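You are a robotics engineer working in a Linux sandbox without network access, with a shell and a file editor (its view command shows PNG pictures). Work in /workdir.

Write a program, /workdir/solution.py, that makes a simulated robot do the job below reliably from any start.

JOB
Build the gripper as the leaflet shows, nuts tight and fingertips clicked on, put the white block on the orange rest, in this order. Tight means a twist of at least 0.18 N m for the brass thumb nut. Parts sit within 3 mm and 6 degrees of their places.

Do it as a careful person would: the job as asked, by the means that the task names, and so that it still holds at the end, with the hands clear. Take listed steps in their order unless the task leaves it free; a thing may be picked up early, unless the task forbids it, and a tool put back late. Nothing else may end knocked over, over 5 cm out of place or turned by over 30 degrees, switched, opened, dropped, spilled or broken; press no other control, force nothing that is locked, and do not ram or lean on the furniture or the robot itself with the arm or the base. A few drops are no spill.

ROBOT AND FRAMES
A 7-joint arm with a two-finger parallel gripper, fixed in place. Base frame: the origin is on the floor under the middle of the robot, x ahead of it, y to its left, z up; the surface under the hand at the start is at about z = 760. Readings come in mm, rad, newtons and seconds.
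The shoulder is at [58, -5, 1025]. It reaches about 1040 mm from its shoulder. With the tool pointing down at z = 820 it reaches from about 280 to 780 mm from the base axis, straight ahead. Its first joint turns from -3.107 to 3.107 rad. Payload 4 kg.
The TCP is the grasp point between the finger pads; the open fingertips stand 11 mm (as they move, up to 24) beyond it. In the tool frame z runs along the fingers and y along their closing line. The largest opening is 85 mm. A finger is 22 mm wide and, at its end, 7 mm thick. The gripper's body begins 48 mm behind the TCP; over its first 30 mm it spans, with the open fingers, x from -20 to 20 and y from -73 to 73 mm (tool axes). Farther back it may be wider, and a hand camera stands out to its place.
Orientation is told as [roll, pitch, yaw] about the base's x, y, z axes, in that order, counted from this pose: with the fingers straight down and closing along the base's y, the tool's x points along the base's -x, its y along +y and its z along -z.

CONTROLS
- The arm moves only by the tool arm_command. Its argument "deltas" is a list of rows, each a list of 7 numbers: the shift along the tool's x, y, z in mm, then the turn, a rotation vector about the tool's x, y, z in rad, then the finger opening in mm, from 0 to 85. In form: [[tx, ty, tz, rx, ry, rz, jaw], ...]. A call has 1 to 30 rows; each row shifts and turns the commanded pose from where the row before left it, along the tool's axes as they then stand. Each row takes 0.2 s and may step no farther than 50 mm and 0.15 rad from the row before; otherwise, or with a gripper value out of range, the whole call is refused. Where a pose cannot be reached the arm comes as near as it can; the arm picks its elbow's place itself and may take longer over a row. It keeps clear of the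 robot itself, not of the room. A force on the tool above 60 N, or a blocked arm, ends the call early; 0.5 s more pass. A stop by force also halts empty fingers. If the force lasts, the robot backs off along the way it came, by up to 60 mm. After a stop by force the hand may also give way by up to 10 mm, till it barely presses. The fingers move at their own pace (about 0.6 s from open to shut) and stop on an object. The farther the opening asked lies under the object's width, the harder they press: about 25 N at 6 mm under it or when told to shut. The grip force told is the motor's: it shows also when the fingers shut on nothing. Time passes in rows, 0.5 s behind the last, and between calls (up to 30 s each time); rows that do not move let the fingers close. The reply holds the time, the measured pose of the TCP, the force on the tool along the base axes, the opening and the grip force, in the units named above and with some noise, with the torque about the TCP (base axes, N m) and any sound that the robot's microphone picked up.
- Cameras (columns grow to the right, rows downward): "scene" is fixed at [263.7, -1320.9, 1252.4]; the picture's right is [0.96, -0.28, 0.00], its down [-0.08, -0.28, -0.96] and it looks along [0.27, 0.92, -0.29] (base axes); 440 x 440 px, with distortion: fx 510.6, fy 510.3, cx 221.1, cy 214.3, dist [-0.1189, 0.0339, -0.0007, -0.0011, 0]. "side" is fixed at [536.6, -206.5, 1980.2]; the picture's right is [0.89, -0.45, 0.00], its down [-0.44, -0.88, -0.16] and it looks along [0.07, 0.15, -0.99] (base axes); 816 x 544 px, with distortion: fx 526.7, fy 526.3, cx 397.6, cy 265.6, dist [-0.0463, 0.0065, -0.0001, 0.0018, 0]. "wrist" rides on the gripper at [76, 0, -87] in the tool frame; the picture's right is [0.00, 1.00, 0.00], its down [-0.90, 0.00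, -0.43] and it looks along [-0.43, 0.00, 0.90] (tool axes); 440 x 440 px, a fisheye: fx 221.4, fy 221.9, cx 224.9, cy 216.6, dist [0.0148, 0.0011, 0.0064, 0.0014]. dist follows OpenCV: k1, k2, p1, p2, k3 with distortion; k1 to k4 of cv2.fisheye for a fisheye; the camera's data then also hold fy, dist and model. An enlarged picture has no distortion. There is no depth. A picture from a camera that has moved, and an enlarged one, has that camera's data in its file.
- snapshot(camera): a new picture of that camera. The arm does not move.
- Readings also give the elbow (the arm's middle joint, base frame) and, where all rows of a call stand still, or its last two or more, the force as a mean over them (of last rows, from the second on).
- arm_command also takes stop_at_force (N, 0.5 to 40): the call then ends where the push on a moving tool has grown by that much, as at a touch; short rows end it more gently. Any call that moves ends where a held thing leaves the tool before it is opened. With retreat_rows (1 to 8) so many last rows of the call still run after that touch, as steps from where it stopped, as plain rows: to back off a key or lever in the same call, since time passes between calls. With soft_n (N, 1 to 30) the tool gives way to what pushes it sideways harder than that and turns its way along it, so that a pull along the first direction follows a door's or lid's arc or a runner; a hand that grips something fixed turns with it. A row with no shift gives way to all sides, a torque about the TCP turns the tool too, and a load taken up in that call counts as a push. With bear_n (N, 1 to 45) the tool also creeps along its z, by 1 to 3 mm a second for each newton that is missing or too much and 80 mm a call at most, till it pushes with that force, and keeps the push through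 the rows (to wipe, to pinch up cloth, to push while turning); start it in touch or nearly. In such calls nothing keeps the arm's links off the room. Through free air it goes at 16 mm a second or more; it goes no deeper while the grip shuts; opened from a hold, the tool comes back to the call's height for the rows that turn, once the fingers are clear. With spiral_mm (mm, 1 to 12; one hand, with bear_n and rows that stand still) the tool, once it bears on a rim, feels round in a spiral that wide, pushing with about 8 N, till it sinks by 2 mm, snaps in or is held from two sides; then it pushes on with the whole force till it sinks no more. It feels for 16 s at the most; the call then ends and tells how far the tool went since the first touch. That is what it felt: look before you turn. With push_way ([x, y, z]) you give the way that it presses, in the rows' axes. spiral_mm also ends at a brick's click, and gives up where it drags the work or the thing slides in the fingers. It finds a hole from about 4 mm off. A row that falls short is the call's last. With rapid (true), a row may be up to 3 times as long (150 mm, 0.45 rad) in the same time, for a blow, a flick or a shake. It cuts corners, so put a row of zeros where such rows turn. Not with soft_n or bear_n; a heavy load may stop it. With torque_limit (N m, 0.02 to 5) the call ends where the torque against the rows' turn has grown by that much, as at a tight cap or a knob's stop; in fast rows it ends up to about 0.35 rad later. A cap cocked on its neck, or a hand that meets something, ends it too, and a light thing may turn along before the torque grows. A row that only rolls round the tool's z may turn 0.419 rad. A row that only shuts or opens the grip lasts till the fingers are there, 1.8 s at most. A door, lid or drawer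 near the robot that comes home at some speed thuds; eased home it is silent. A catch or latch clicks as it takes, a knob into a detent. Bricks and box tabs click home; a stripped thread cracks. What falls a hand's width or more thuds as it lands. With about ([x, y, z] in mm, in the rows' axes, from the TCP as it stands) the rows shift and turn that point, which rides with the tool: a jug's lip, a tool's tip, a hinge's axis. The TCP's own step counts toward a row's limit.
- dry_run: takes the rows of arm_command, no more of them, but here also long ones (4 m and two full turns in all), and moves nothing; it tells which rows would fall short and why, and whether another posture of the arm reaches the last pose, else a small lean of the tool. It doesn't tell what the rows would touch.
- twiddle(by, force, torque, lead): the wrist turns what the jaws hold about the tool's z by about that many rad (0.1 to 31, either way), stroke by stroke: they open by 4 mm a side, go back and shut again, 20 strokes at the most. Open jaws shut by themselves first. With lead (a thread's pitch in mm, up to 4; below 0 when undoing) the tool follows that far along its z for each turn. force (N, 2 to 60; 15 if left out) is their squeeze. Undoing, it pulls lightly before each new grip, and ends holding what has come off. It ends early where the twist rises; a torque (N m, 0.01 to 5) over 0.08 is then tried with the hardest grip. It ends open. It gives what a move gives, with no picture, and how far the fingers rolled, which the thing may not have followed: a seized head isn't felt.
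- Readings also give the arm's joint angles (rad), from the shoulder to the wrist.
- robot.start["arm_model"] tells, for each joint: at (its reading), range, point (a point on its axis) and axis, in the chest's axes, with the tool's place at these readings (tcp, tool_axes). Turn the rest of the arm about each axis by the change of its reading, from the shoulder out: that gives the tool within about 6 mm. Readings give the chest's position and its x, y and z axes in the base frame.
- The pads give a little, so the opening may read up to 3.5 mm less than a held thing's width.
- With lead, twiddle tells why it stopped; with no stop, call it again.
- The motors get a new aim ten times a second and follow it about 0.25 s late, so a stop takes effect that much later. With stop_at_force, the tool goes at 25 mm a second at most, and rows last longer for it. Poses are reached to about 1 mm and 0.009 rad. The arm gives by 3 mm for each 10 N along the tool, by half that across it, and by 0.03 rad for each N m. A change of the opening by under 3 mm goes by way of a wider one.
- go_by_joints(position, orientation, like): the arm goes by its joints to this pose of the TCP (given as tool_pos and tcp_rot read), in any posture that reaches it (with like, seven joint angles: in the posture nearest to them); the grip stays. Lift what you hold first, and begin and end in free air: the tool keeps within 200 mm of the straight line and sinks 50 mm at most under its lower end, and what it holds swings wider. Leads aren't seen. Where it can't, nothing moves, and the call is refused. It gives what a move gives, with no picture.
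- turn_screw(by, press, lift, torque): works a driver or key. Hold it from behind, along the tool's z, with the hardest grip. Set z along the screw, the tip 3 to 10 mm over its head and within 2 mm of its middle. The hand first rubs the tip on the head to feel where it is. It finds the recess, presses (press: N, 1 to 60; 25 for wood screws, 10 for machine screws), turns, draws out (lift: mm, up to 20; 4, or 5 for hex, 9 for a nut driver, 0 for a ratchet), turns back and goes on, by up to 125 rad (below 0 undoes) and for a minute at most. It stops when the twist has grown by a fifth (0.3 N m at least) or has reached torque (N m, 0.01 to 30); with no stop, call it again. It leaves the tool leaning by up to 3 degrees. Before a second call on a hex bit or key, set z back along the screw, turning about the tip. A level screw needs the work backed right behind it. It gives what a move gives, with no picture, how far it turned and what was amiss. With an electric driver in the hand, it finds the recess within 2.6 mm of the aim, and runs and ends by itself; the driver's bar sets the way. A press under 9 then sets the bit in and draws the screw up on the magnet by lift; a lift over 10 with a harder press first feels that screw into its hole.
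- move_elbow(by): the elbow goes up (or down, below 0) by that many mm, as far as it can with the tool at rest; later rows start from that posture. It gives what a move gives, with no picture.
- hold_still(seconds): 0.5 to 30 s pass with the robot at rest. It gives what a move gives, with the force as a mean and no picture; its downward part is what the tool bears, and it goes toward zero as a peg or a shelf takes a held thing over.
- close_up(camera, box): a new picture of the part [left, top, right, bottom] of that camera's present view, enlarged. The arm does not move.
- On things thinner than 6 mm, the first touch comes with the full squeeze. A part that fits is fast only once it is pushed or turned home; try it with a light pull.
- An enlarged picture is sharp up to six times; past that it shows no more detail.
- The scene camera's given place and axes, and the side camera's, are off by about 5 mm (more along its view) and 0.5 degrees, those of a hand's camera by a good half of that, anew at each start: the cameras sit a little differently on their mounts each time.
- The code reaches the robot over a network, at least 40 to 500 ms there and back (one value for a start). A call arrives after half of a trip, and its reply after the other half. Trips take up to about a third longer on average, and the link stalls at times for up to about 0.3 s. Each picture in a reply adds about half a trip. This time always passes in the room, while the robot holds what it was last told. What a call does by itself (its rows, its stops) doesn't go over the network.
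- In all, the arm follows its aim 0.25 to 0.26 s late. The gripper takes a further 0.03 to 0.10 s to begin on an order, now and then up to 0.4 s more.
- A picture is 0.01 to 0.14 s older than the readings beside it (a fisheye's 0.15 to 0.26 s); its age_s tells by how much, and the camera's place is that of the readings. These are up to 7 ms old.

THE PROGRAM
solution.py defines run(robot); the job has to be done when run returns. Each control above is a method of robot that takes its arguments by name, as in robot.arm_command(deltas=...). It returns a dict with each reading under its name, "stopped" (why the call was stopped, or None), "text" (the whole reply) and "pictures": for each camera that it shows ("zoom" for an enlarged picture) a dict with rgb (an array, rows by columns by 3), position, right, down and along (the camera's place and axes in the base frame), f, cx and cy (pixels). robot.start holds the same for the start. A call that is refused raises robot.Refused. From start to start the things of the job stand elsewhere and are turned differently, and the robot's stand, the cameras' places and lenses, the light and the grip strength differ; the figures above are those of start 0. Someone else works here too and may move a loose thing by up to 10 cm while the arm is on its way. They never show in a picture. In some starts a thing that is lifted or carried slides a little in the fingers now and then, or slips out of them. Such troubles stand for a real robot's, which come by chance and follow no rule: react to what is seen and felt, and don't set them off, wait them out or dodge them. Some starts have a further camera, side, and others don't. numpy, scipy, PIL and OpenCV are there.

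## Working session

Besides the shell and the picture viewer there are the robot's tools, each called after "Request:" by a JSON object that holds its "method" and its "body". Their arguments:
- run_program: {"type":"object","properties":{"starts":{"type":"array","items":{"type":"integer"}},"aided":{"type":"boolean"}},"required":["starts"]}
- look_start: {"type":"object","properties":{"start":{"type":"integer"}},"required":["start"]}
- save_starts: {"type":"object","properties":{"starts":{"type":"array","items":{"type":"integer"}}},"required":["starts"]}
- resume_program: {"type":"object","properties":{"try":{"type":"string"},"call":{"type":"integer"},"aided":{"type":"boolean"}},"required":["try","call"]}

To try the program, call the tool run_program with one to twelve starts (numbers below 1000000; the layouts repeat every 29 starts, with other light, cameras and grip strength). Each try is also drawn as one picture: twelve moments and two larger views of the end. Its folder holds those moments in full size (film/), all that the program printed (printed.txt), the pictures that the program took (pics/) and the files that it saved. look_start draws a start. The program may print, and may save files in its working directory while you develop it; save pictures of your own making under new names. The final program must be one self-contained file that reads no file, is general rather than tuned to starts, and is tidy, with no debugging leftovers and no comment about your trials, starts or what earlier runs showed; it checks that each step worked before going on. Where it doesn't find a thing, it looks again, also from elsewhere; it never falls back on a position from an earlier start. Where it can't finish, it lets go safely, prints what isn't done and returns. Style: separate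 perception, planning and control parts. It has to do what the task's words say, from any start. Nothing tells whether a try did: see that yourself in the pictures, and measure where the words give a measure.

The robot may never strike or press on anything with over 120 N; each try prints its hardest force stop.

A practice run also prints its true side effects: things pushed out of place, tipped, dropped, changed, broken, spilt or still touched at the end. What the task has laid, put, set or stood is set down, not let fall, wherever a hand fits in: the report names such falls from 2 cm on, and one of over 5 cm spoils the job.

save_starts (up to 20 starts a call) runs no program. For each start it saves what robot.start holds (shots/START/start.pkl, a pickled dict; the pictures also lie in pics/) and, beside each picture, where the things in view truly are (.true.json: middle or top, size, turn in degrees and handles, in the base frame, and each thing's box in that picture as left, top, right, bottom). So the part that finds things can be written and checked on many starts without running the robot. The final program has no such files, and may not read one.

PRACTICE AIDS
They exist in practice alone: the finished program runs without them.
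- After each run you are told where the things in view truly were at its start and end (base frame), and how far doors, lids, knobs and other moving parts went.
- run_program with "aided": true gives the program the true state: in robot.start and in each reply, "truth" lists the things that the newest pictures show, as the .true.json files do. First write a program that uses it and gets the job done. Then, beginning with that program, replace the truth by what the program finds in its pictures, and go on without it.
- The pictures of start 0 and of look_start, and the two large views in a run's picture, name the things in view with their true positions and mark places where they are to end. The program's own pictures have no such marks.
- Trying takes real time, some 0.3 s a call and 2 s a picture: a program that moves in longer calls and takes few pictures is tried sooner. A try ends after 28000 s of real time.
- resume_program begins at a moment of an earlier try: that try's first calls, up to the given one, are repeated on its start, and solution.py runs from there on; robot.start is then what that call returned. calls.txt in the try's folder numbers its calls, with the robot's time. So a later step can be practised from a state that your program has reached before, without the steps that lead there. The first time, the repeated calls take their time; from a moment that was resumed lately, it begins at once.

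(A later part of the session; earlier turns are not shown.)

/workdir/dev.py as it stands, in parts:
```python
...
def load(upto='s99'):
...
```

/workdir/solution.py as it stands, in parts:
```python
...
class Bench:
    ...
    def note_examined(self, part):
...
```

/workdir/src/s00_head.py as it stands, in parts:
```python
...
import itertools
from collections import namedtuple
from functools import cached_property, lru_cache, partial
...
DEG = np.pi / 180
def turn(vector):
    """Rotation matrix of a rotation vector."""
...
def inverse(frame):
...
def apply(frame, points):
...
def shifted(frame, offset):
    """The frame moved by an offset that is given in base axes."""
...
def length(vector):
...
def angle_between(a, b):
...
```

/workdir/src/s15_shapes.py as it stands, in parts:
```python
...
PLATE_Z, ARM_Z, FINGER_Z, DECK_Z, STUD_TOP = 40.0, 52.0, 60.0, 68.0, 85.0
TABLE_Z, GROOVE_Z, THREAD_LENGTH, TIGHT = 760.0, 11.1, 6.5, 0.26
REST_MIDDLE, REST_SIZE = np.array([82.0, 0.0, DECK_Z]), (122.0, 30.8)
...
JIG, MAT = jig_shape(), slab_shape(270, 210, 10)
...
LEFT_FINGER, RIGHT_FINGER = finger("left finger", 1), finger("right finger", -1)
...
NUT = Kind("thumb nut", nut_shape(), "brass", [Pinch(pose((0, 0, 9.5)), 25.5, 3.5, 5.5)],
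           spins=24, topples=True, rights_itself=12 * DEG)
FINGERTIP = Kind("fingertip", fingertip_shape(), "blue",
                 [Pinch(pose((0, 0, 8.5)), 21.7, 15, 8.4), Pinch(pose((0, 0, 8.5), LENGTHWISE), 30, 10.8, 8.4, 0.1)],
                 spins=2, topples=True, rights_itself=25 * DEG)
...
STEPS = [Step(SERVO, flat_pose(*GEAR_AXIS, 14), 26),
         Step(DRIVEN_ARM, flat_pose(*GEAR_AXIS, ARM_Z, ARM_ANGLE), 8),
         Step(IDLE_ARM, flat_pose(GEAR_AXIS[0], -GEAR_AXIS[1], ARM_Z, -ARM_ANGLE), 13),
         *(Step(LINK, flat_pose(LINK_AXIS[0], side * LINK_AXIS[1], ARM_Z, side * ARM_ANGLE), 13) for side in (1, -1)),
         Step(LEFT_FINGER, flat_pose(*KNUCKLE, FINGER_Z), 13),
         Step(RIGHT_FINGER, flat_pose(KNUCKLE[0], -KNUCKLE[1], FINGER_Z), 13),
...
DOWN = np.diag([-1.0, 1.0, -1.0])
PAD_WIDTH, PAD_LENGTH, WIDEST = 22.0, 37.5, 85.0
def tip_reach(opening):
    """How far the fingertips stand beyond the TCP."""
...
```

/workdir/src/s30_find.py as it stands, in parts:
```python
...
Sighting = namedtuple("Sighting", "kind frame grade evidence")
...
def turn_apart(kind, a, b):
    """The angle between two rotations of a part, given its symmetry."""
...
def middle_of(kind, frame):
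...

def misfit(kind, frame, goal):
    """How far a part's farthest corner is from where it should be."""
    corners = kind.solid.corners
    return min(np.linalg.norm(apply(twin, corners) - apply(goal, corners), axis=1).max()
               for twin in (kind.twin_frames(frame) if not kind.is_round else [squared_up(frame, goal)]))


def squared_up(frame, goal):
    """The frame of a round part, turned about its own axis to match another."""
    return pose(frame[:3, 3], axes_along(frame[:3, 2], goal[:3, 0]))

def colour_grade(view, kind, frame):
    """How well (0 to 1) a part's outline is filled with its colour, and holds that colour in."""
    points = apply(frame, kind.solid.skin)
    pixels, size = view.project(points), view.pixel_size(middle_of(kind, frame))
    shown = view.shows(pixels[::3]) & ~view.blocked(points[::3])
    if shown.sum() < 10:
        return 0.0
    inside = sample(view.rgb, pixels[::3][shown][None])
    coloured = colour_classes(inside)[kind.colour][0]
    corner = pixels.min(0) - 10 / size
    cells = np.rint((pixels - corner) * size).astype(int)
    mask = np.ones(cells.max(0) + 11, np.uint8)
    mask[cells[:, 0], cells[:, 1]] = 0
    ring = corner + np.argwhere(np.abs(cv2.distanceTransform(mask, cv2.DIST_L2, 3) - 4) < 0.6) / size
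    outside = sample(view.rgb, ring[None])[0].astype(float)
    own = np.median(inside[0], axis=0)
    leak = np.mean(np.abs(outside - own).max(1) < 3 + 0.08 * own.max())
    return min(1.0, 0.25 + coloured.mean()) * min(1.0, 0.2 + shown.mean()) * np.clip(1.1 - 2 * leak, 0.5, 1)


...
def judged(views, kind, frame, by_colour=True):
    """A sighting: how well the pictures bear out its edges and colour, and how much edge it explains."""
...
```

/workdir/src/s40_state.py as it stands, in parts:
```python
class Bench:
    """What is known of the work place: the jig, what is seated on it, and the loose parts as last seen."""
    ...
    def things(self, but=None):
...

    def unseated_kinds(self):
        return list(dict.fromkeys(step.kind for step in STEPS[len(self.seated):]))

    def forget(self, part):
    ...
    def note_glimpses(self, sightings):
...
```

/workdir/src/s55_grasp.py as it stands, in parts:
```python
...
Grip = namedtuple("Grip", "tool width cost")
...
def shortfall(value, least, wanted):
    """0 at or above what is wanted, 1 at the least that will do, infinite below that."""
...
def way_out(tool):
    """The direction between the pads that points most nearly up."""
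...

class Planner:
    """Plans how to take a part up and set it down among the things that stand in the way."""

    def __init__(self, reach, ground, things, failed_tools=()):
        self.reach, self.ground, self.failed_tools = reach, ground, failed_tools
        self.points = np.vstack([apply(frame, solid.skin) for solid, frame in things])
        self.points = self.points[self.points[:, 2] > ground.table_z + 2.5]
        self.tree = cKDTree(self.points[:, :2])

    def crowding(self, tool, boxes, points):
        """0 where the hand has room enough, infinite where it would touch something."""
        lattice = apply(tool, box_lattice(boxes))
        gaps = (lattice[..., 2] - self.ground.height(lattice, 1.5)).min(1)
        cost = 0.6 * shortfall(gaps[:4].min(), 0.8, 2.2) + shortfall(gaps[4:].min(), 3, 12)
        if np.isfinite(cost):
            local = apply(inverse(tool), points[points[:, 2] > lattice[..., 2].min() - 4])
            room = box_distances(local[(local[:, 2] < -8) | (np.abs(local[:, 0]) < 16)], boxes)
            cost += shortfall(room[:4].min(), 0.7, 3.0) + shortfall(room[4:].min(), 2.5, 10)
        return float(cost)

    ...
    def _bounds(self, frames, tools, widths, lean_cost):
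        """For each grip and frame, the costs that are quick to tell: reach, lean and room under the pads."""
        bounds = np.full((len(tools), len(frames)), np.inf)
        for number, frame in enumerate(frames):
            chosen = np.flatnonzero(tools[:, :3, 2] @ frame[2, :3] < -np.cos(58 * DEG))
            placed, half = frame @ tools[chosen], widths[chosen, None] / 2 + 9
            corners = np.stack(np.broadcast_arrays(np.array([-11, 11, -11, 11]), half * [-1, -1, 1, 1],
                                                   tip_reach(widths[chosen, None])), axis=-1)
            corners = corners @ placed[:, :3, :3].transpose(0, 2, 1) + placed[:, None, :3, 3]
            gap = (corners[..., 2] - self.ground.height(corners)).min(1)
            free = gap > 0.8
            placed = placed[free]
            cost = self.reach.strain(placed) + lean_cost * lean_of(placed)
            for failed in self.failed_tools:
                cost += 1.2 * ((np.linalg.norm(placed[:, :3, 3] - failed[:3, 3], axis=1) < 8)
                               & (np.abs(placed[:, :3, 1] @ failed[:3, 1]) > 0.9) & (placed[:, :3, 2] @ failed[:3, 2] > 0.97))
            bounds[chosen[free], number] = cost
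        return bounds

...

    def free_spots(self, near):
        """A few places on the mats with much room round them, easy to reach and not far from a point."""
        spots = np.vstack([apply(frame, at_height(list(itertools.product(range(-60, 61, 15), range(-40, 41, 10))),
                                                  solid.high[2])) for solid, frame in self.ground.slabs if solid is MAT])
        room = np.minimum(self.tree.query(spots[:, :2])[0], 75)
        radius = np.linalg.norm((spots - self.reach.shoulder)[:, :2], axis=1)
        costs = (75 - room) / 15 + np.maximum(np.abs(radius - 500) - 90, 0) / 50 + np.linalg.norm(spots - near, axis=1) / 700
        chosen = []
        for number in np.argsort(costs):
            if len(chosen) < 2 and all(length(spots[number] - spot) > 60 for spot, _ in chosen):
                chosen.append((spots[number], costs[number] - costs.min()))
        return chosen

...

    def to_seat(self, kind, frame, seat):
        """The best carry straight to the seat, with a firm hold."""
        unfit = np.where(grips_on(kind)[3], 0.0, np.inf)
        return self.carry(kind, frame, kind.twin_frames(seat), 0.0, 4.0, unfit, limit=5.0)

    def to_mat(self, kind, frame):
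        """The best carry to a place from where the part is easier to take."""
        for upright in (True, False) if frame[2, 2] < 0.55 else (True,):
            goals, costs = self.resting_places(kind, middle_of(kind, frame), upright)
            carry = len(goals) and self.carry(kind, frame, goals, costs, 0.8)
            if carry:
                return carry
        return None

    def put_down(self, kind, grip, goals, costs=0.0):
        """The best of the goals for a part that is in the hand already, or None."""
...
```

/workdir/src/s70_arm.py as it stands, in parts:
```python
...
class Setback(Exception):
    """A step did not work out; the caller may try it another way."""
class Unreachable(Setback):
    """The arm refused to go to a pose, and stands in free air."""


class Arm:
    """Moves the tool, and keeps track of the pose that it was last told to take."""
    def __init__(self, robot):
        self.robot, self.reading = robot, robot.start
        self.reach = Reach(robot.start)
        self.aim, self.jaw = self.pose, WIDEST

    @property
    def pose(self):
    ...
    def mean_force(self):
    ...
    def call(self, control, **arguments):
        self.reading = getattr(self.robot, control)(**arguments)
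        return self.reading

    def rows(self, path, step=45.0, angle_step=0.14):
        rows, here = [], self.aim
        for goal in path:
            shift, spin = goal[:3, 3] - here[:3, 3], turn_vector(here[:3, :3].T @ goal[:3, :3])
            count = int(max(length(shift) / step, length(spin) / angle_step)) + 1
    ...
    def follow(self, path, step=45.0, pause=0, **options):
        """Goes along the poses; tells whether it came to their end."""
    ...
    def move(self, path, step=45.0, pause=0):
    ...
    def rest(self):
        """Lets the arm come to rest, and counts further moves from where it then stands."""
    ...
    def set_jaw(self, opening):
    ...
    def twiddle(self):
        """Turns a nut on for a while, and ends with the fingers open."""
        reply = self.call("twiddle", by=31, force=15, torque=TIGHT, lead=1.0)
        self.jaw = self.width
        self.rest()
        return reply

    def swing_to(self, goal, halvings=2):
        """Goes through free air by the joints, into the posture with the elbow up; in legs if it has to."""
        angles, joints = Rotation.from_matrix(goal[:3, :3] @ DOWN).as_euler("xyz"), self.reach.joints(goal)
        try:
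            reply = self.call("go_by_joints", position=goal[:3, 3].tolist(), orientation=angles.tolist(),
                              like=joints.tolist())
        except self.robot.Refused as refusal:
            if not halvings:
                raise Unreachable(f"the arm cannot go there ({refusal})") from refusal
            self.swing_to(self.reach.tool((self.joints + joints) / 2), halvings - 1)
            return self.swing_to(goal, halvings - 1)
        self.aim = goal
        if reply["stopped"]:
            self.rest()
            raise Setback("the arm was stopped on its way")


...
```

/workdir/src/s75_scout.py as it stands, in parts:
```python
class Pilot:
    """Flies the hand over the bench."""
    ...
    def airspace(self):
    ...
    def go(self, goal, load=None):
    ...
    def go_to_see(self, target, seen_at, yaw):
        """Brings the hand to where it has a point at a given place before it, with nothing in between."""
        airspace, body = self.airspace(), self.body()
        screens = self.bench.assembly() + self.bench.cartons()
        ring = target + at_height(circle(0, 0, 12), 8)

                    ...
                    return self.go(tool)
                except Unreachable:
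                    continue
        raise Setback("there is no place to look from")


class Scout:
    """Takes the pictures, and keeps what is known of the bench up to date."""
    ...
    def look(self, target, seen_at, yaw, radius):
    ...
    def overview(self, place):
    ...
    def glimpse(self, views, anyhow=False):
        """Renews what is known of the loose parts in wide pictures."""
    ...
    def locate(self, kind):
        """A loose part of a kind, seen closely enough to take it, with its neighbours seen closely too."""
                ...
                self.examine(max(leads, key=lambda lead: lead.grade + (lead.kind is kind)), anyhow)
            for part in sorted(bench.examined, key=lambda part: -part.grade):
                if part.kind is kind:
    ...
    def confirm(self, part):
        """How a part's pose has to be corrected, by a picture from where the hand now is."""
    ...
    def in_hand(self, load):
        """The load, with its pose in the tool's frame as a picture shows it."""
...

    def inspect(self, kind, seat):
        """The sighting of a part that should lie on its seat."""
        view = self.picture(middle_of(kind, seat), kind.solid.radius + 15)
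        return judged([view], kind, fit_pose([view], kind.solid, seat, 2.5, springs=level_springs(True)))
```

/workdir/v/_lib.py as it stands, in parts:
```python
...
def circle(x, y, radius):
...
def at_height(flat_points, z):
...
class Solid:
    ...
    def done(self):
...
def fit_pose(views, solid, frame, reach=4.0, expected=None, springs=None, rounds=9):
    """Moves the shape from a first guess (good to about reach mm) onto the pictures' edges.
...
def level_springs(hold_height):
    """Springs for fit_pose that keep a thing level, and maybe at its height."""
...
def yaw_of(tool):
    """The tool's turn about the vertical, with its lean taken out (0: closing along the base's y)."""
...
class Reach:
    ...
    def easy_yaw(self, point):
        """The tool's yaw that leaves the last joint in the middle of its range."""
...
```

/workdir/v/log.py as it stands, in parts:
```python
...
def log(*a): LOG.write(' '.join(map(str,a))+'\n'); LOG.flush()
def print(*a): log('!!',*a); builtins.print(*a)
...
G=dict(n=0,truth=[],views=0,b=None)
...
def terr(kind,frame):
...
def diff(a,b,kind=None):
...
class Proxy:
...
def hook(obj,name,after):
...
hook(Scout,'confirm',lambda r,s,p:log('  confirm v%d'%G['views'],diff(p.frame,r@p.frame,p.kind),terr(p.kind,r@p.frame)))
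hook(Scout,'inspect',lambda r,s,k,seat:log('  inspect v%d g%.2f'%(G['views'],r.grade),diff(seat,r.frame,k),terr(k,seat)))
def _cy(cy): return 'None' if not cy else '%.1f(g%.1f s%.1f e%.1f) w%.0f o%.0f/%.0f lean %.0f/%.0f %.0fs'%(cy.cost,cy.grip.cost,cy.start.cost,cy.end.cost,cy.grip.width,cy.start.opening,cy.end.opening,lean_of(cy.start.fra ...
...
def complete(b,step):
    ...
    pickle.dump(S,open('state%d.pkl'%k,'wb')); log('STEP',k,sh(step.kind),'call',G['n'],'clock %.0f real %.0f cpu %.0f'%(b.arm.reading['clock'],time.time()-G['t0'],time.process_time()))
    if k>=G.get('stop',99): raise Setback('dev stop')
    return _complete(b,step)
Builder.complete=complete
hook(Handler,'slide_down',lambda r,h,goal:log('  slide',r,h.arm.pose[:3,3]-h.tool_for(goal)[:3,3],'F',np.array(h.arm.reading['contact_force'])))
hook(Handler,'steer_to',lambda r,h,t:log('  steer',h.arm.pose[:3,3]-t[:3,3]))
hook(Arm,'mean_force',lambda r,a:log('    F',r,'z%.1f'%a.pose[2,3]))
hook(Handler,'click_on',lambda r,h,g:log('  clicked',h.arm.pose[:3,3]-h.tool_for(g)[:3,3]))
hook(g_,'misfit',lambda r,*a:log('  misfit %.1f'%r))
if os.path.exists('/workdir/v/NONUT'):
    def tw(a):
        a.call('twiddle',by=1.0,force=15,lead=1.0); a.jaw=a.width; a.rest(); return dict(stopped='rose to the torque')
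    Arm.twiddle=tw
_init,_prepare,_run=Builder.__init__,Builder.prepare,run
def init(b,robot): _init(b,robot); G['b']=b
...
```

```bash
cd /workdir && python - <<'E'
def sub(path,pairs):
    s=open(path).read()
    for a,b in pairs:
        assert s.count(a)==1,(path,a[:60],s.count(a))
        s=s.replace(a,b)
    open(path,'w').write(s)
def between(path,a,b):
    s=open(path).read(); i=s.index(a); return s[i:s.index(b,i)] if b else s[i:]

sub('src/s15_shapes.py',[("6.5, 0.26","6.5, 0.25")])
p='src/s30_find.py'
sub(p,[(between(p,"def misfit(","def colour_grade"),'''def misfit(kind, frame, goal):
    """How far a part is from a goal, as a share of what the job allows (3 mm and 6 degrees)."""
    askew = turn_apart(kind, frame[:3, :3], goal[:3, :3])
    if kind.is_round:
        askew = min(askew, angle_between(frame[:3, 2], goal[:3, 2]), angle_between(frame[:3, 2], -goal[:3, 2]))
    return max(length(middle_of(kind, frame) - middle_of(kind, goal)) / 3, askew / (6 * DEG))


''')])
sub(p,[("askew = min(askew, angle_between(frame[:3, 2], goal[:3, 2]), angle_between(frame[:3, 2], -goal[:3, 2]))",
 "askew = min(angle_between(frame[:3, :3] @ twin[:, 2], goal[:3, 2]) for twin in kind.twins)")])
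open(p,'a').write('''

def find_on_seat(views, kind, seat):
    """Where a part is that should be seated: level and fully down, unless the pictures clearly show otherwise."""
    def fitted(height, springs):
        frame = fit_pose(views, kind.solid, shifted(seat, height * Z), 3.5, springs=springs, rounds=12)
        return judged(views, kind, frame, by_colour=False)

    down = fitted(0, level_springs(True))
    raised = max((fitted(height, np.diag([0, 0, 0, 2e3, 2e3, 0])) for height in (0, 3, 6, 10, 14, 19, 25)),
                 key=lambda sighting: sighting.grade)
    return raised if raised.grade > down.grade + 0.08 else down
''')

p='src/s55_grasp.py'
sub(p,[('''    def __init__(self, reach, ground, things, failed_tools=()):
        self.reach, self.ground, self.failed_tools = reach, ground, failed_tools
''','''    def __init__(self, reach, ground, things, failed_tools=(), slack=0.0):
        """With slack, the hand may come that much nearer to things: for a part that is in the hand already."""
        self.reach, self.ground, self.failed_tools, self.slack = reach, ground, failed_tools, slack
'''),
("shortfall(gaps[:4].min(), 0.8, 2.2) + shortfall(gaps[4:].min(), 3, 12)","shortfall(gaps[:4].min(), 0.8 - self.slack, 2.2) + shortfall(gaps[4:].min(), 3 - self.slack, 12)"),
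("cost += shortfall(room[:4].min(), 0.7, 3.0) + shortfall(room[4:].min(), 2.5, 10)","cost += shortfall(room[:4].min(), 0.7 - self.slack, 3.0) + shortfall(room[4:].min(), 2.5 - self.slack, 10)"),
("free = gap > 0.8\n","free = gap > 0.8 - self.slack\n"),
('''                cost += 1.2 * ((np.linalg.norm(placed[:, :3, 3] - failed[:3, 3], axis=1) < 8)
                               & (np.abs(placed[:, :3, 1] @ failed[:3, 1]) > 0.9) & (placed[:, :3, 2] @ failed[:3, 2] > 0.97))
''','''                cost += 1.2 * ((np.linalg.norm(placed[:, :3, 3] - failed[:3, 3], axis=1) < 8)
                               & (np.abs(placed[:, :3, 1] @ failed[:3, 1]) > 0.9)
                               & (placed[:, :3, 2] @ failed[:3, 2] > 0.97))
'''),
(between(p,"    def free_spots","    def to_seat"),'''    def free_spots(self, near, count):
        """A few places on the mats with much room round them, easy to reach and not far from a point."""
        grid = at_height(list(itertools.product(range(-60, 61, 15), range(-40, 41, 10))), MAT.high[2])
        spots = np.reshape([apply(frame, grid) for solid, frame in self.ground.slabs if solid is MAT], (-1, 3))
        room = np.minimum(self.tree.query(spots[:, :2])[0], 75)
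        radius = np.linalg.norm((spots - self.reach.shoulder)[:, :2], axis=1)
        costs = ((75 - room) / 15 + np.maximum(np.abs(radius - 500) - 90, 0) / 50
                 + np.linalg.norm(spots - near, axis=1) / 700)
        chosen = []
        for number in np.argsort(costs):
            if len(chosen) < count and all(length(spots[number] - spot) > 60 for spot, _ in chosen):
                chosen.append((spots[number], costs[number] - costs.min()))
        return chosen

    def resting_places(self, kind, near, postures, spots=2):
        """Frames, with their costs, in which a part can be let go on a mat in one of the postures."""
        frames, costs = [], []
        for (spot, spot_cost), (posture, cost) in itertools.product(self.free_spots(near, spots), postures):
            for yaw in np.arange(0, 360, 20) * DEG:
                rotation = turn(Z * yaw) @ posture
                corners = (kind.solid.corners - kind.solid.centre) @ rotation.T
                if self.tree.query(spot[:2] + corners[:, :2])[0].min() > 8:
                    frames.append(pose(spot - rotation @ kind.solid.centre - Z * corners[:, 2].min(), rotation))
                    costs.append(spot_cost + cost)
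        return np.array(frames).reshape(-1, 4, 4), np.array(costs)

'''),
('''        for upright in (True, False) if frame[2, 2] < 0.55 else (True,):
            goals, costs = self.resting_places(kind, middle_of(kind, frame), upright)
''','''        for postures in [upright_postures(kind)] + [side_postures(kind)] * (frame[2, 2] < 0.55):
            goals, costs = self.resting_places(kind, middle_of(kind, frame), postures)
'''),
('''class Planner:''','''def upright_postures(kind):
    """Rotations, with their costs, from which a part that is let go comes to lie upright."""
    rocks = [0.0] + [sign * kind.rights_itself for sign in (1, -1) if kind.rights_itself]
    return [(turn((Y if kind.is_round else X) * rock), 1.2 * abs(rock)) for rock in rocks]


def side_postures(kind):
    return [(turn((Y if kind.is_round else X) * sign * np.pi / 2), 0.0) for sign in (1, -1)]


class Planner:''')])
sub(p,[("[side_postures(kind)] * (frame[2, 2] < 0.55)","([side_postures(kind)] if frame[2, 2] < 0.55 else [])")])

p='src/s70_arm.py'
sub(p,[("self.aim, self.jaw = self.pose, WIDEST\n","self.aim, self.jaw, self.heard = self.pose, WIDEST, \"\"\n"),
('''        self.reading = getattr(self.robot, control)(**arguments)
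        return self.reading
''','''        try:
            self.reading = getattr(self.robot, control)(**arguments)
        except self.robot.Refused as refusal:
            raise Unreachable(f"the arm refused a move ({refusal})") from refusal
        self.heard += self.reading.get("heard", "")
        return self.reading
'''),
('''        except self.robot.Refused as refusal:
            if not halvings:
                raise Unreachable(f"the arm cannot go there ({refusal})") from refusal
''','''        except Unreachable:
            if not halvings:
                raise
'''),
('"""The arm refused to go to a pose, and stands in free air."""','"""The arm refused a move."""'),
('''        """Turns a nut on for a while, and ends with the fingers open."""
        reply = self.call("twiddle", by=31, force=15, torque=TIGHT, lead=1.0)
        self.jaw = self.width
        self.rest()
        return reply
''','''        """Turns a nut on for a while, and ends with the fingers open. Tells whether it came tight."""
        reply = self.call("twiddle", by=31, force=15, torque=TIGHT, lead=1.0)
        self.jaw = self.width
        self.rest()
        return "rose to the torque" in (reply["stopped"] or "")
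''')])

p='src/s75_scout.py'
sub(p,[(between(p,"    def inspect(",None),'''    def inspect(self, kind, seat):
        """The sighting of a part that should lie on its seat, from two sides."""
        self.arm.jaw = WIDEST
        middle, yaw = middle_of(kind, seat), yaw_of(self.arm.aim)
        views = [self.look(middle, seen_at, yaw, kind.solid.radius + 20) for seen_at in self.NEAR[::-1]]
        return find_on_seat(views, kind, seat)
'''),
("for part in sorted(bench.examined, key=lambda part: -part.grade):","for part in sorted(bench.examined, key=lambda part: -part.grade - bench.is_over_jig(part.frame[:3, 3])):")])
sub('src/s40_state.py',[("    def unseated_kinds(self):",'''    def is_over_jig(self, point, margin=0.0):
        return bool(np.all(np.abs(apply(inverse(self.jig), point)[:2]) < JIG.high[:2] + margin))

    def unseated_kinds(self):''')])
E
cat > src/s80_build.py <<'E'


class Load(namedtuple("Load", "kind in_tool width opening")):
    """A part in the hand: its pose in the tool's frame, its width there, and how far the fingers open to let it go."""

    @property
    def grip(self):
        return Grip(inverse(self.in_tool), self.width, 0.0)


class Handler:
    """Takes parts up, lowers them onto their places and lets them go."""

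    APPROACH = 30.0

    def __init__(self, scout):
        self.scout, self.pilot, self.arm, self.bench = scout, scout.pilot, scout.arm, scout.bench
        self.load, self.failed_tools = None, []

    def planner(self, but=None):
        slack = 0.0 if self.load is None else 1.0
        return Planner(self.arm.reach, self.bench.ground, self.bench.things(but), self.failed_tools, slack)

    def held_pose(self):
        return self.arm.pose @ self.load.in_tool

    def tool_for(self, goal):
        return goal @ inverse(self.load.in_tool)

    def height_over(self, goal):
        return self.arm.pose[2, 3] - self.tool_for(goal)[2, 3]

    def check_hold(self):
        if not self.arm.is_gripping:
            raise Setback("it slipped out of the fingers")

    def withdraw(self):
        self.arm.move([shifted(self.arm.aim, self.APPROACH * way_out(self.arm.aim))], step=10)

    def close_on(self, part, carry):
        """Grips a part where it lies."""
        arm, grip = self.arm, carry.grip
        tool, arm.jaw = carry.start.frame @ grip.tool, carry.start.opening
        self.pilot.go(shifted(tool, self.APPROACH * way_out(tool)))
        tool = self.scout.confirm(part) @ tool
        if arm.follow([shifted(tool, self.APPROACH * way_out(tool)), tool], step=2.5, stop_at_force=4):
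            arm.set_jaw(max(grip.width - part.kind.squeeze, 1.0))
            if arm.is_gripping and -4 < arm.width - grip.width < 1.5:
                miss = apply(inverse(arm.pose), tool[:3, 3]) * (1, 0, 1)
                self.load = Load(part.kind, pose(miss) @ inverse(grip.tool), grip.width, carry.end.opening)
                return
            arm.set_jaw(max(carry.start.opening, arm.width + 4))
        self.failed_tools.append(tool)
        self.withdraw()
        raise Setback("the fingers did not get a good hold of it")

    def take(self, part, carry):
        self.close_on(part, carry)
        self.arm.move([shifted(self.arm.aim, 4 * Z)], step=2)
        self.arm.move([shifted(self.arm.aim, self.APPROACH * Z)], step=10)
        self.check_hold()

    def hover(self, goal, height):
        """Brings the held part over a goal, and looks how it sits in the hand."""
        self.pilot.go(shifted(self.tool_for(goal), height * Z), self.load)
        self.check_hold()
        self.load = self.scout.in_hand(self.load)

    def let_go(self):
        self.arm.set_jaw(self.load.opening)
        self.load = None
        self.withdraw()

    def lay_down(self, goal):
        self.hover(goal, 20)
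        tool = self.tool_for(goal)
        if self.arm.follow([shifted(tool, 20 * Z), shifted(tool, 8 * Z)], step=4, stop_at_force=3):
            self.arm.follow([shifted(tool, -5 * Z)], step=1.0, stop_at_force=2.5)
        laid = Sighting(self.load.kind, self.held_pose(), 1.0, 1e3)
        self.let_go()
        self.bench.note_glimpses([laid])

    def put_aside(self):
        """Lays the held part on a mat, whichever way up that can be done."""
        kind, planner = self.load.kind, self.planner()
        for postures in (upright_postures(kind), side_postures(kind), [(DOWN @ self.load.in_tool[:3, :3], 0.0)]):
            station = planner.put_down(kind, self.load.grip,
                                       *planner.resting_places(kind, self.arm.aim[:3, 3], postures, spots=4))
            if station:
                self.load = self.load._replace(opening=station.opening)
                return self.lay_down(station.frame)
        raise Setback("there is no place to put it down")

    def set_down_here(self):
        """Lowers the held part onto whatever is under it, and lets it go."""
        depth = self.arm.aim[2, 3] - self.bench.ground.table_z
        self.arm.follow([shifted(self.arm.aim, -depth * Z)], step=3, stop_at_force=3)
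        self.let_go()

    def steer_to(self, tool):
        """Goes to a pose, and trims away what the readings show to be left of the way."""
        arm = self.arm
        if arm.follow([tool], step=3, pause=1, stop_at_force=5):
            for _ in range(3):
                miss = (tool[:3, 3] - arm.pose[:3, 3]) * (1, 1, 0)
                if length(miss) < 0.45:
                    break
                arm.move([shifted(arm.aim, 0.8 * miss)], pause=1)

    def slide_down(self, goal):
        """Lowers the held part, giving way to its guides, till it bears. Tells how far over the goal that is."""
        arm = self.arm
        for _ in range(6):
            arm.follow([shifted(arm.aim, -Z * (self.height_over(goal) + 1.8))], step=1.2, stop_at_force=5)
            stuck_at = self.height_over(goal)
            if stuck_at < 1.0:
                break
            for _ in range(4):
                force = arm.mean_force()
                arm.move([shifted(arm.aim, force * (0.15, 0.15, 0) - Z * np.clip(0.3 * (7 - force[2]), -1, 1.5))])
                if self.height_over(goal) < max(stuck_at - 1.5, 1.0):
                    break
            else:
                break
        return self.height_over(goal)

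    def insert(self, goal, travel):
        """Slides the held part down its guides to the goal; after a first try, well into them will do."""
        arm, kind = self.arm, self.load.kind
        for tries, offset in enumerate([(0, 0), (0, 0)] + circle(0, 0, 1.1)[::6]):
            self.hover(goal, travel + 14)
            station = self.planner().put_down(kind, self.load.grip, goal[None])
            if station is None:
                raise Setback("it has shifted too far in the fingers")
            self.load = self.load._replace(opening=station.opening)
            self.steer_to(shifted(self.tool_for(goal), np.r_[offset, travel + 1.5]))
            self.slide_down(goal)
            self.check_hold()
            self.load = self.scout.in_hand(self.load)
            height = np.clip((self.held_pose() - goal)[2, 3], -3, max(1.8, min(0.4 * travel, 4.0) * (tries > 0)))
            if misfit(kind, self.held_pose(), shifted(goal, height * Z)) < 0.7:
                return
            arm.move([shifted(arm.aim, Z * (self.tool_for(goal)[2, 3] + travel + 14 - arm.aim[2, 3]))], step=4)
        raise Setback("it does not go onto its place")

    def click_on(self, goal):
        """Presses a fingertip that stands on its tab home, harder and harder till it snaps."""
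        arm, tool = self.arm, self.tool_for(goal)
        for depth in (4, 7, 10, 13):
            if "snap" not in arm.heard:
                arm.move([shifted(arm.aim, Z * (tool[2, 3] - depth - arm.aim[2, 3]))], step=1.0)
        if "snap" not in arm.heard:
            arm.move([shifted(tool, 25 * Z)], step=3)
            raise Setback("it did not click")
        arm.move([shifted(arm.aim, Z * (arm.pose[2, 3] - arm.aim[2, 3]))], step=3, pause=1)

    def nudge(self, shift):
        """Moves a held part a little way along the level, as far as it goes easily."""
        self.arm.follow([shifted(self.arm.aim, shift * (1, 1, 0))], step=0.5, pause=1, stop_at_force=4)

    def tighten(self, nut, seat):
        """Runs down a nut that stands on its stud, and tightens it. Tells whether it came tight."""
        arm, width = self.arm, NUT.pinches[0].width
        tool = pose(np.r_[seat[:2, 3], nut[2, 3] + 4.5 + tip_reach(width)],
                    turn(Z * arm.reach.easy_yaw(seat[:3, 3])) @ DOWN)
        arm.jaw, is_tight = width + 10, False
        self.pilot.go(shifted(tool, 25 * Z))
        if arm.follow([tool], step=2.5, stop_at_force=4):
            for _ in range(4):
                if not is_tight and arm.pose[2, 3] - tip_reach(width) > seat[2, 3] + 3.5:
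                    is_tight = arm.twiddle()
        self.withdraw()
        return is_tight
E
cat > src/s85_job.py <<'E'


class Builder:
    """Works through the steps of the leaflet, and checks each one before the next."""

    def __init__(self, robot):
        self.arm, self.bench = Arm(robot), Bench()
        self.pilot = Pilot(self.arm, self.bench)
        self.scout = Scout(self.pilot)
        self.handler = Handler(self.scout)
        self.moves, self.upset_at, self.flaws = 0, None, []

    def prepare(self):
        self.persist("finding the jig", self.scout.find_jig, 2)
        self.persist("looking over the parts", self.scout.survey, 3)

    def build(self):
        for step in STEPS[len(self.bench.seated):]:
            self.complete(step)

    def complete(self, step):
        self.moves, self.handler.failed_tools = 0, []
        part = self.persist(f"fitting the {step.kind.name}", partial(self.place, step), 12)
        if step.kind is NUT:
            part = self.persist("tightening the thumb nut", partial(self.tighten, step), 4)
        elif step.kind is FINGERTIP:
            part = self.persist("centring the fingertip", partial(self.centre, step, part), 3)
        self.bench.seated.append(part)

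    def persist(self, work, attempt, tries):
        """Repeats an attempt until it ends without a setback."""
        for _ in range(tries):
            try:
                self.tidy_up()
                return attempt()
            except Setback as setback:
                print(f"Setback in {work}: {setback}.")
        raise Setback(f"{work} did not work out")

    def tidy_up(self):
        """After a setback: lays aside what is still held, and looks again where things may have moved."""
        handler = self.handler
        if handler.load and self.arm.is_gripping:
            handler.put_aside()
        elif handler.load:
            self.upset_at, handler.load = middle_of(handler.load.kind, handler.held_pose()), None
            handler.withdraw()
        if self.upset_at is not None:
            place, self.upset_at = self.upset_at, None
            self.scout.glimpse([self.scout.overview(place)])
            if self.bench.is_over_jig(place, 60):
                self.scout.search_jig(STEPS[len(self.bench.seated)])

    def take(self, part, carry):
        self.upset_at = middle_of(part.kind, part.frame)
        self.bench.forget(part)
        self.handler.take(part, carry)
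        self.upset_at = None

    def fetch(self, kind, seat):
        """Takes up a part so that it can go onto the seat; one that lies badly is first laid out on a mat."""
        for _ in range(5):
            part = self.scout.locate(kind)
            planner = self.handler.planner(but=part)
            carry = planner.to_seat(kind, part.frame, seat)
            detour = planner.to_mat(kind, part.frame) if carry is None or carry.cost > 2.2 + self.moves else None
            if detour and (carry is None or detour.cost < carry.cost + 0.5):
                self.moves += 1
                self.take(part, detour)
                self.handler.lay_down(detour.end.frame)
            elif carry:
                self.take(part, carry)
                return carry.end.frame
            else:
                self.bench.forget(part)
                break
        raise Setback("it cannot be taken as it lies")

    def seat_for(self, step):
        """Where a part goes: a nut as far as its thread, a fingertip to its finger, which has some play."""
        bench = self.bench
        if step.kind is not FINGERTIP:
            return shifted(bench.jig @ step.seat, THREAD_LENGTH * (step.kind is NUT) * Z)
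        kind = LEFT_FINGER if step.seat[1, 3] > 0 else RIGHT_FINGER
        number = [earlier.kind for earlier in STEPS].index(kind)
        bench.seated[number] = self.scout.inspect(kind, bench.jig @ STEPS[number].seat)
        return bench.seated[number].frame @ inverse(STEPS[number].seat) @ step.seat

    def place(self, step):
        """Brings a part to its seat, and returns its sighting there."""
        kind, handler = step.kind, self.handler
        seat = self.seat_for(step)
        goal = self.fetch(kind, seat)
        if kind is FINGERTIP:
            self.arm.heard = ""
            handler.insert(shifted(goal, SNAP_TRAVEL * Z), step.travel - SNAP_TRAVEL)
            handler.click_on(goal)
            handler.nudge(middle_of(kind, self.bench.jig @ step.seat) - middle_of(kind, handler.held_pose()))
            handler.let_go()
            return Sighting(kind, seat, 0.0, 0.0)
        handler.insert(goal, step.travel - THREAD_LENGTH * (kind is NUT))
        handler.let_go()
        self.upset_at = middle_of(kind, seat)
        part = self.scout.inspect(kind, seat)
        if part.grade < 0.35 or misfit(kind, part.frame, seat) > 0.8:
            raise Setback("it does not sit right")
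        self.upset_at = None
        return part

    def tighten(self, step):
        seat = self.bench.jig @ step.seat
        is_tight = self.handler.tighten(self.scout.inspect(NUT, seat).frame, seat)
        nut = self.scout.inspect(NUT, seat)
        if not is_tight or misfit(NUT, nut.frame, seat) > 0.8:
            raise Setback("it is not tight on the cover yet")
        return nut

    def centre(self, step, tip):
        """Checks a clicked fingertip, and shifts it with its finger if that stands askew in its play."""
        seat = self.bench.jig @ step.seat
        for nudges in range(3):
            tip = self.scout.inspect(FINGERTIP, tip.frame)
            carry = self.handler.planner().to_seat(FINGERTIP, tip.frame, seat)
            if misfit(FINGERTIP, tip.frame, seat) < 0.6 or nudges == 2 or carry is None:
                break
            self.handler.close_on(tip, carry)
            self.handler.nudge(middle_of(FINGERTIP, seat) - middle_of(FINGERTIP, tip.frame))
            self.handler.let_go()
        if tip.grade < 0.35 or misfit(FINGERTIP, tip.frame, seat) > 1:
            self.flaws.append("a fingertip has clicked but is not seen on its place")
        return tip

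    def leave(self):
        """Lets go of what is still held, and lifts the hand clear."""
        handler = self.handler
        for action in (handler.put_aside, handler.set_down_here):
            with suppress(Setback):
                if handler.load and self.arm.is_gripping:
                    action()
        with suppress(Setback):
            self.arm.move([self.pilot.airspace().raised(self.arm.aim, self.bench.ground.table_z + 240)])

    def report(self):
        left = [f"the {step.kind.name} is not fitted" for step in STEPS[len(self.bench.seated):]] + self.flaws
        return "Not done: " + "; ".join(left) + "." if left else "The gripper is built and the block is on its rest."
E
cat > src/s90_run.py <<'E'


def run(robot):
    builder = Builder(robot)
    try:
        builder.prepare()
        builder.build()
    except Setback as setback:
        print(f"Stopped: {setback}.")
    builder.leave()
    print(builder.report())
E
sed -i 's/^from collections import namedtuple/from collections import namedtuple\nfrom contextlib import suppress/' src/s00_head.py
sed -i 's/^TABLE_Z, GROOVE_Z, THREAD_LENGTH, TIGHT = 760.0, 11.1, 6.5, 0.25/TABLE_Z, GROOVE_Z, THREAD_LENGTH, SNAP_TRAVEL, TIGHT = 760.0, 11.1, 6.5, 5.0, 0.25/' src/s15_shapes.py; grep -n "SNAP_TRAVEL" src/s15*; grep -n "clicked\|snap" runs/022_start[1235]/log.txt | cut -c1-150 | head -12
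```

```text
6:TABLE_Z, GROOVE_Z, THREAD_LENGTH, SNAP_TRAVEL, TIGHT = 760.0, 11.1, 6.5, 5.0, 0.25
runs/022_start1/log.txt:175:   #470 arm_com {} z859.9 F [-0.1  2.7  6.7] Tz 0.00 w21.8 g22  {'heard': 'snap'}
runs/022_start1/log.txt:176:  clicked [-0.3  0.6 -0.3]
runs/022_start1/log.txt:210:   #542 arm_com {} z860.5 F [-1.5 -0.8 11. ] Tz -0.01 w22.3 g22  {'heard': 'snap'}
runs/022_start1/log.txt:211:  clicked [ 2.2 -0.5  1.2]
runs/022_start2/log.txt:181:   #486 arm_com {} z860.0 F [-2.1 -2.3  7.5] Tz 0.02 w22.0 g36  {'heard': 'snap'}
runs/022_start2/log.txt:182:  clicked [ 1.2  1.1  0.6]
runs/022_start2/log.txt:200:   #525 arm_com {} z859.8 F [-0.8 -1.7 13.5] Tz 0.04 w22.1 g36  {'heard': 'snap'}
runs/022_start2/log.txt:201:  clicked [ 0.7  0.7  1.2]
runs/022_start3/log.txt:168:   #457 arm_com {} z861.2 F [ 0.1  0.8  6.5] Tz 0.00 w21.8 g21  {'heard': 'snap'}
runs/022_start3/log.txt:169:  clicked [-0.2 -0.4 -0.1]
runs/022_start3/log.txt:183:   #489 arm_com {} z860.2 F [-1.   0.7  8.7] Tz -0.01 w30.0 g21  {'heard': 'snap'}
runs/022_start3/log.txt:184:  clicked [-0.5 -0.2  0.4]
```

```bash
cd /workdir && cat > v/ed.py <<'E'
def sub(path,pairs):
    s=open(path).read()
    for a,b in pairs:
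        assert s.count(a)==1,(path,a[:60],s.count(a))
        s=s.replace(a,b)
    open(path,'w').write(s)
def between(path,a,b):
    s=open(path).read(); i=s.index(a); return s[i:s.index(b,i)] if b else s[i:]
E
python - <<'E'
import sys; sys.path.insert(0,'/workdir/v')
from ed import *
sub('src/s80_build.py',[("for depth in (4, 7, 10, 13):","for depth in (2, 4, 7, 10):"),
("        arm, kind = self.arm, self.load.kind\n        for tries","        arm, kind = self.arm, self.load.kind\n        arm.heard = \"\"\n        for tries"),
("            if misfit(kind, self.held_pose(), shifted(goal, height * Z)) < 0.7:","            if \"snap\" in arm.heard or misfit(kind, self.held_pose(), shifted(goal, height * Z)) < 0.7:")])
sub('src/s85_job.py',[('            self.arm.heard = ""\n',''),
('''            self.handler.close_on(tip, carry)
            self.handler.nudge(middle_of(FINGERTIP, seat) - middle_of(FINGERTIP, tip.frame))
            self.handler.let_go()
''','''            with suppress(Setback):
                self.handler.close_on(tip, carry)
                self.handler.nudge(middle_of(FINGERTIP, seat) - middle_of(FINGERTIP, tip.frame))
                self.handler.let_go()
''')])
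open('src/s75_scout.py','a').write('''
    def search_jig(self, step):
        """Looks for a part that has fallen onto the jig, or sits badly on its seat."""
        part = self.inspect(step.kind, self.bench.jig @ step.seat)
        if part.grade > 0.5:
            self.bench.note_examined(part)
''')
p='v/log.py'
sub(p,[(between(p,"hook(Scout,'inspect'","def _cy"),"hook(Scout,'inspect',lambda r,s,k,seat:log('  inspect v%d g%.2f'%(G['views']-1,r.grade),diff(seat,r.frame,k),terr(k,r.frame)))\n"),
("hook(g_,'misfit',lambda r,*a:log('  misfit %.1f'%r))","hook(g_,'misfit',lambda r,*a:r>0.5 and log('  misfit %.2f'%r))\nhook(Handler,'nudge',lambda r,h,s:log('  nudge',s,'F',np.array(h.arm.reading['contact_force'])))"),
("log('  slide',r,","log('  slide',"),
(between(p,"    def tw(a):","_init,_prepare"),"    Builder.tighten=lambda b,step:b.scout.inspect(NUT,b.bench.jig@step.seat)\n"),
("hook(Arm,'mean_force',lambda r,a:log('    F',r,'z%.1f'%a.pose[2,3]))\n",""),
("if k>=G.get('stop',99): raise Setback('dev stop')","if k>=G.get('stop',99): raise Setback('dev stop')"),
])
E
./mk v/log.py; python -m pyflakes solution.py 2>/dev/null | head; cat > v/sum.py <<'E'
import re,glob,sys,numpy as np
for f in sorted(glob.glob('/workdir/runs/%s*/log.txt'%sys.argv[1]),key=lambda f:int(f.split('start')[1].split('/')[0])):
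    s=open(f).read(); L=s.splitlines(); step=''; out=[]; tr={}
    for l in L:
        if l.startswith('STEP'): step=l.split()[1]
        if l.startswith('  steer'): tr[step]=tr.get(step,0)+1
        if l.startswith('!!') and 'is built' not in l: out.append(step+':'+l.split(': ',1)[-1][:28])
        if 'Traceback' in l: out.append('CRASH')
        if 'refused' in l and not l.startswith('!!'): out.append(step+':ref')
    print(f.split('/')[-2][4:],re.sub(r'.*END ','',L[-1])[:44],'mat',s.count('  took')-15,'retry',{k:v for k,v in tr.items() if v>1},' | '.join(out)[:330])
E
```

```text
2441 solution.py
```

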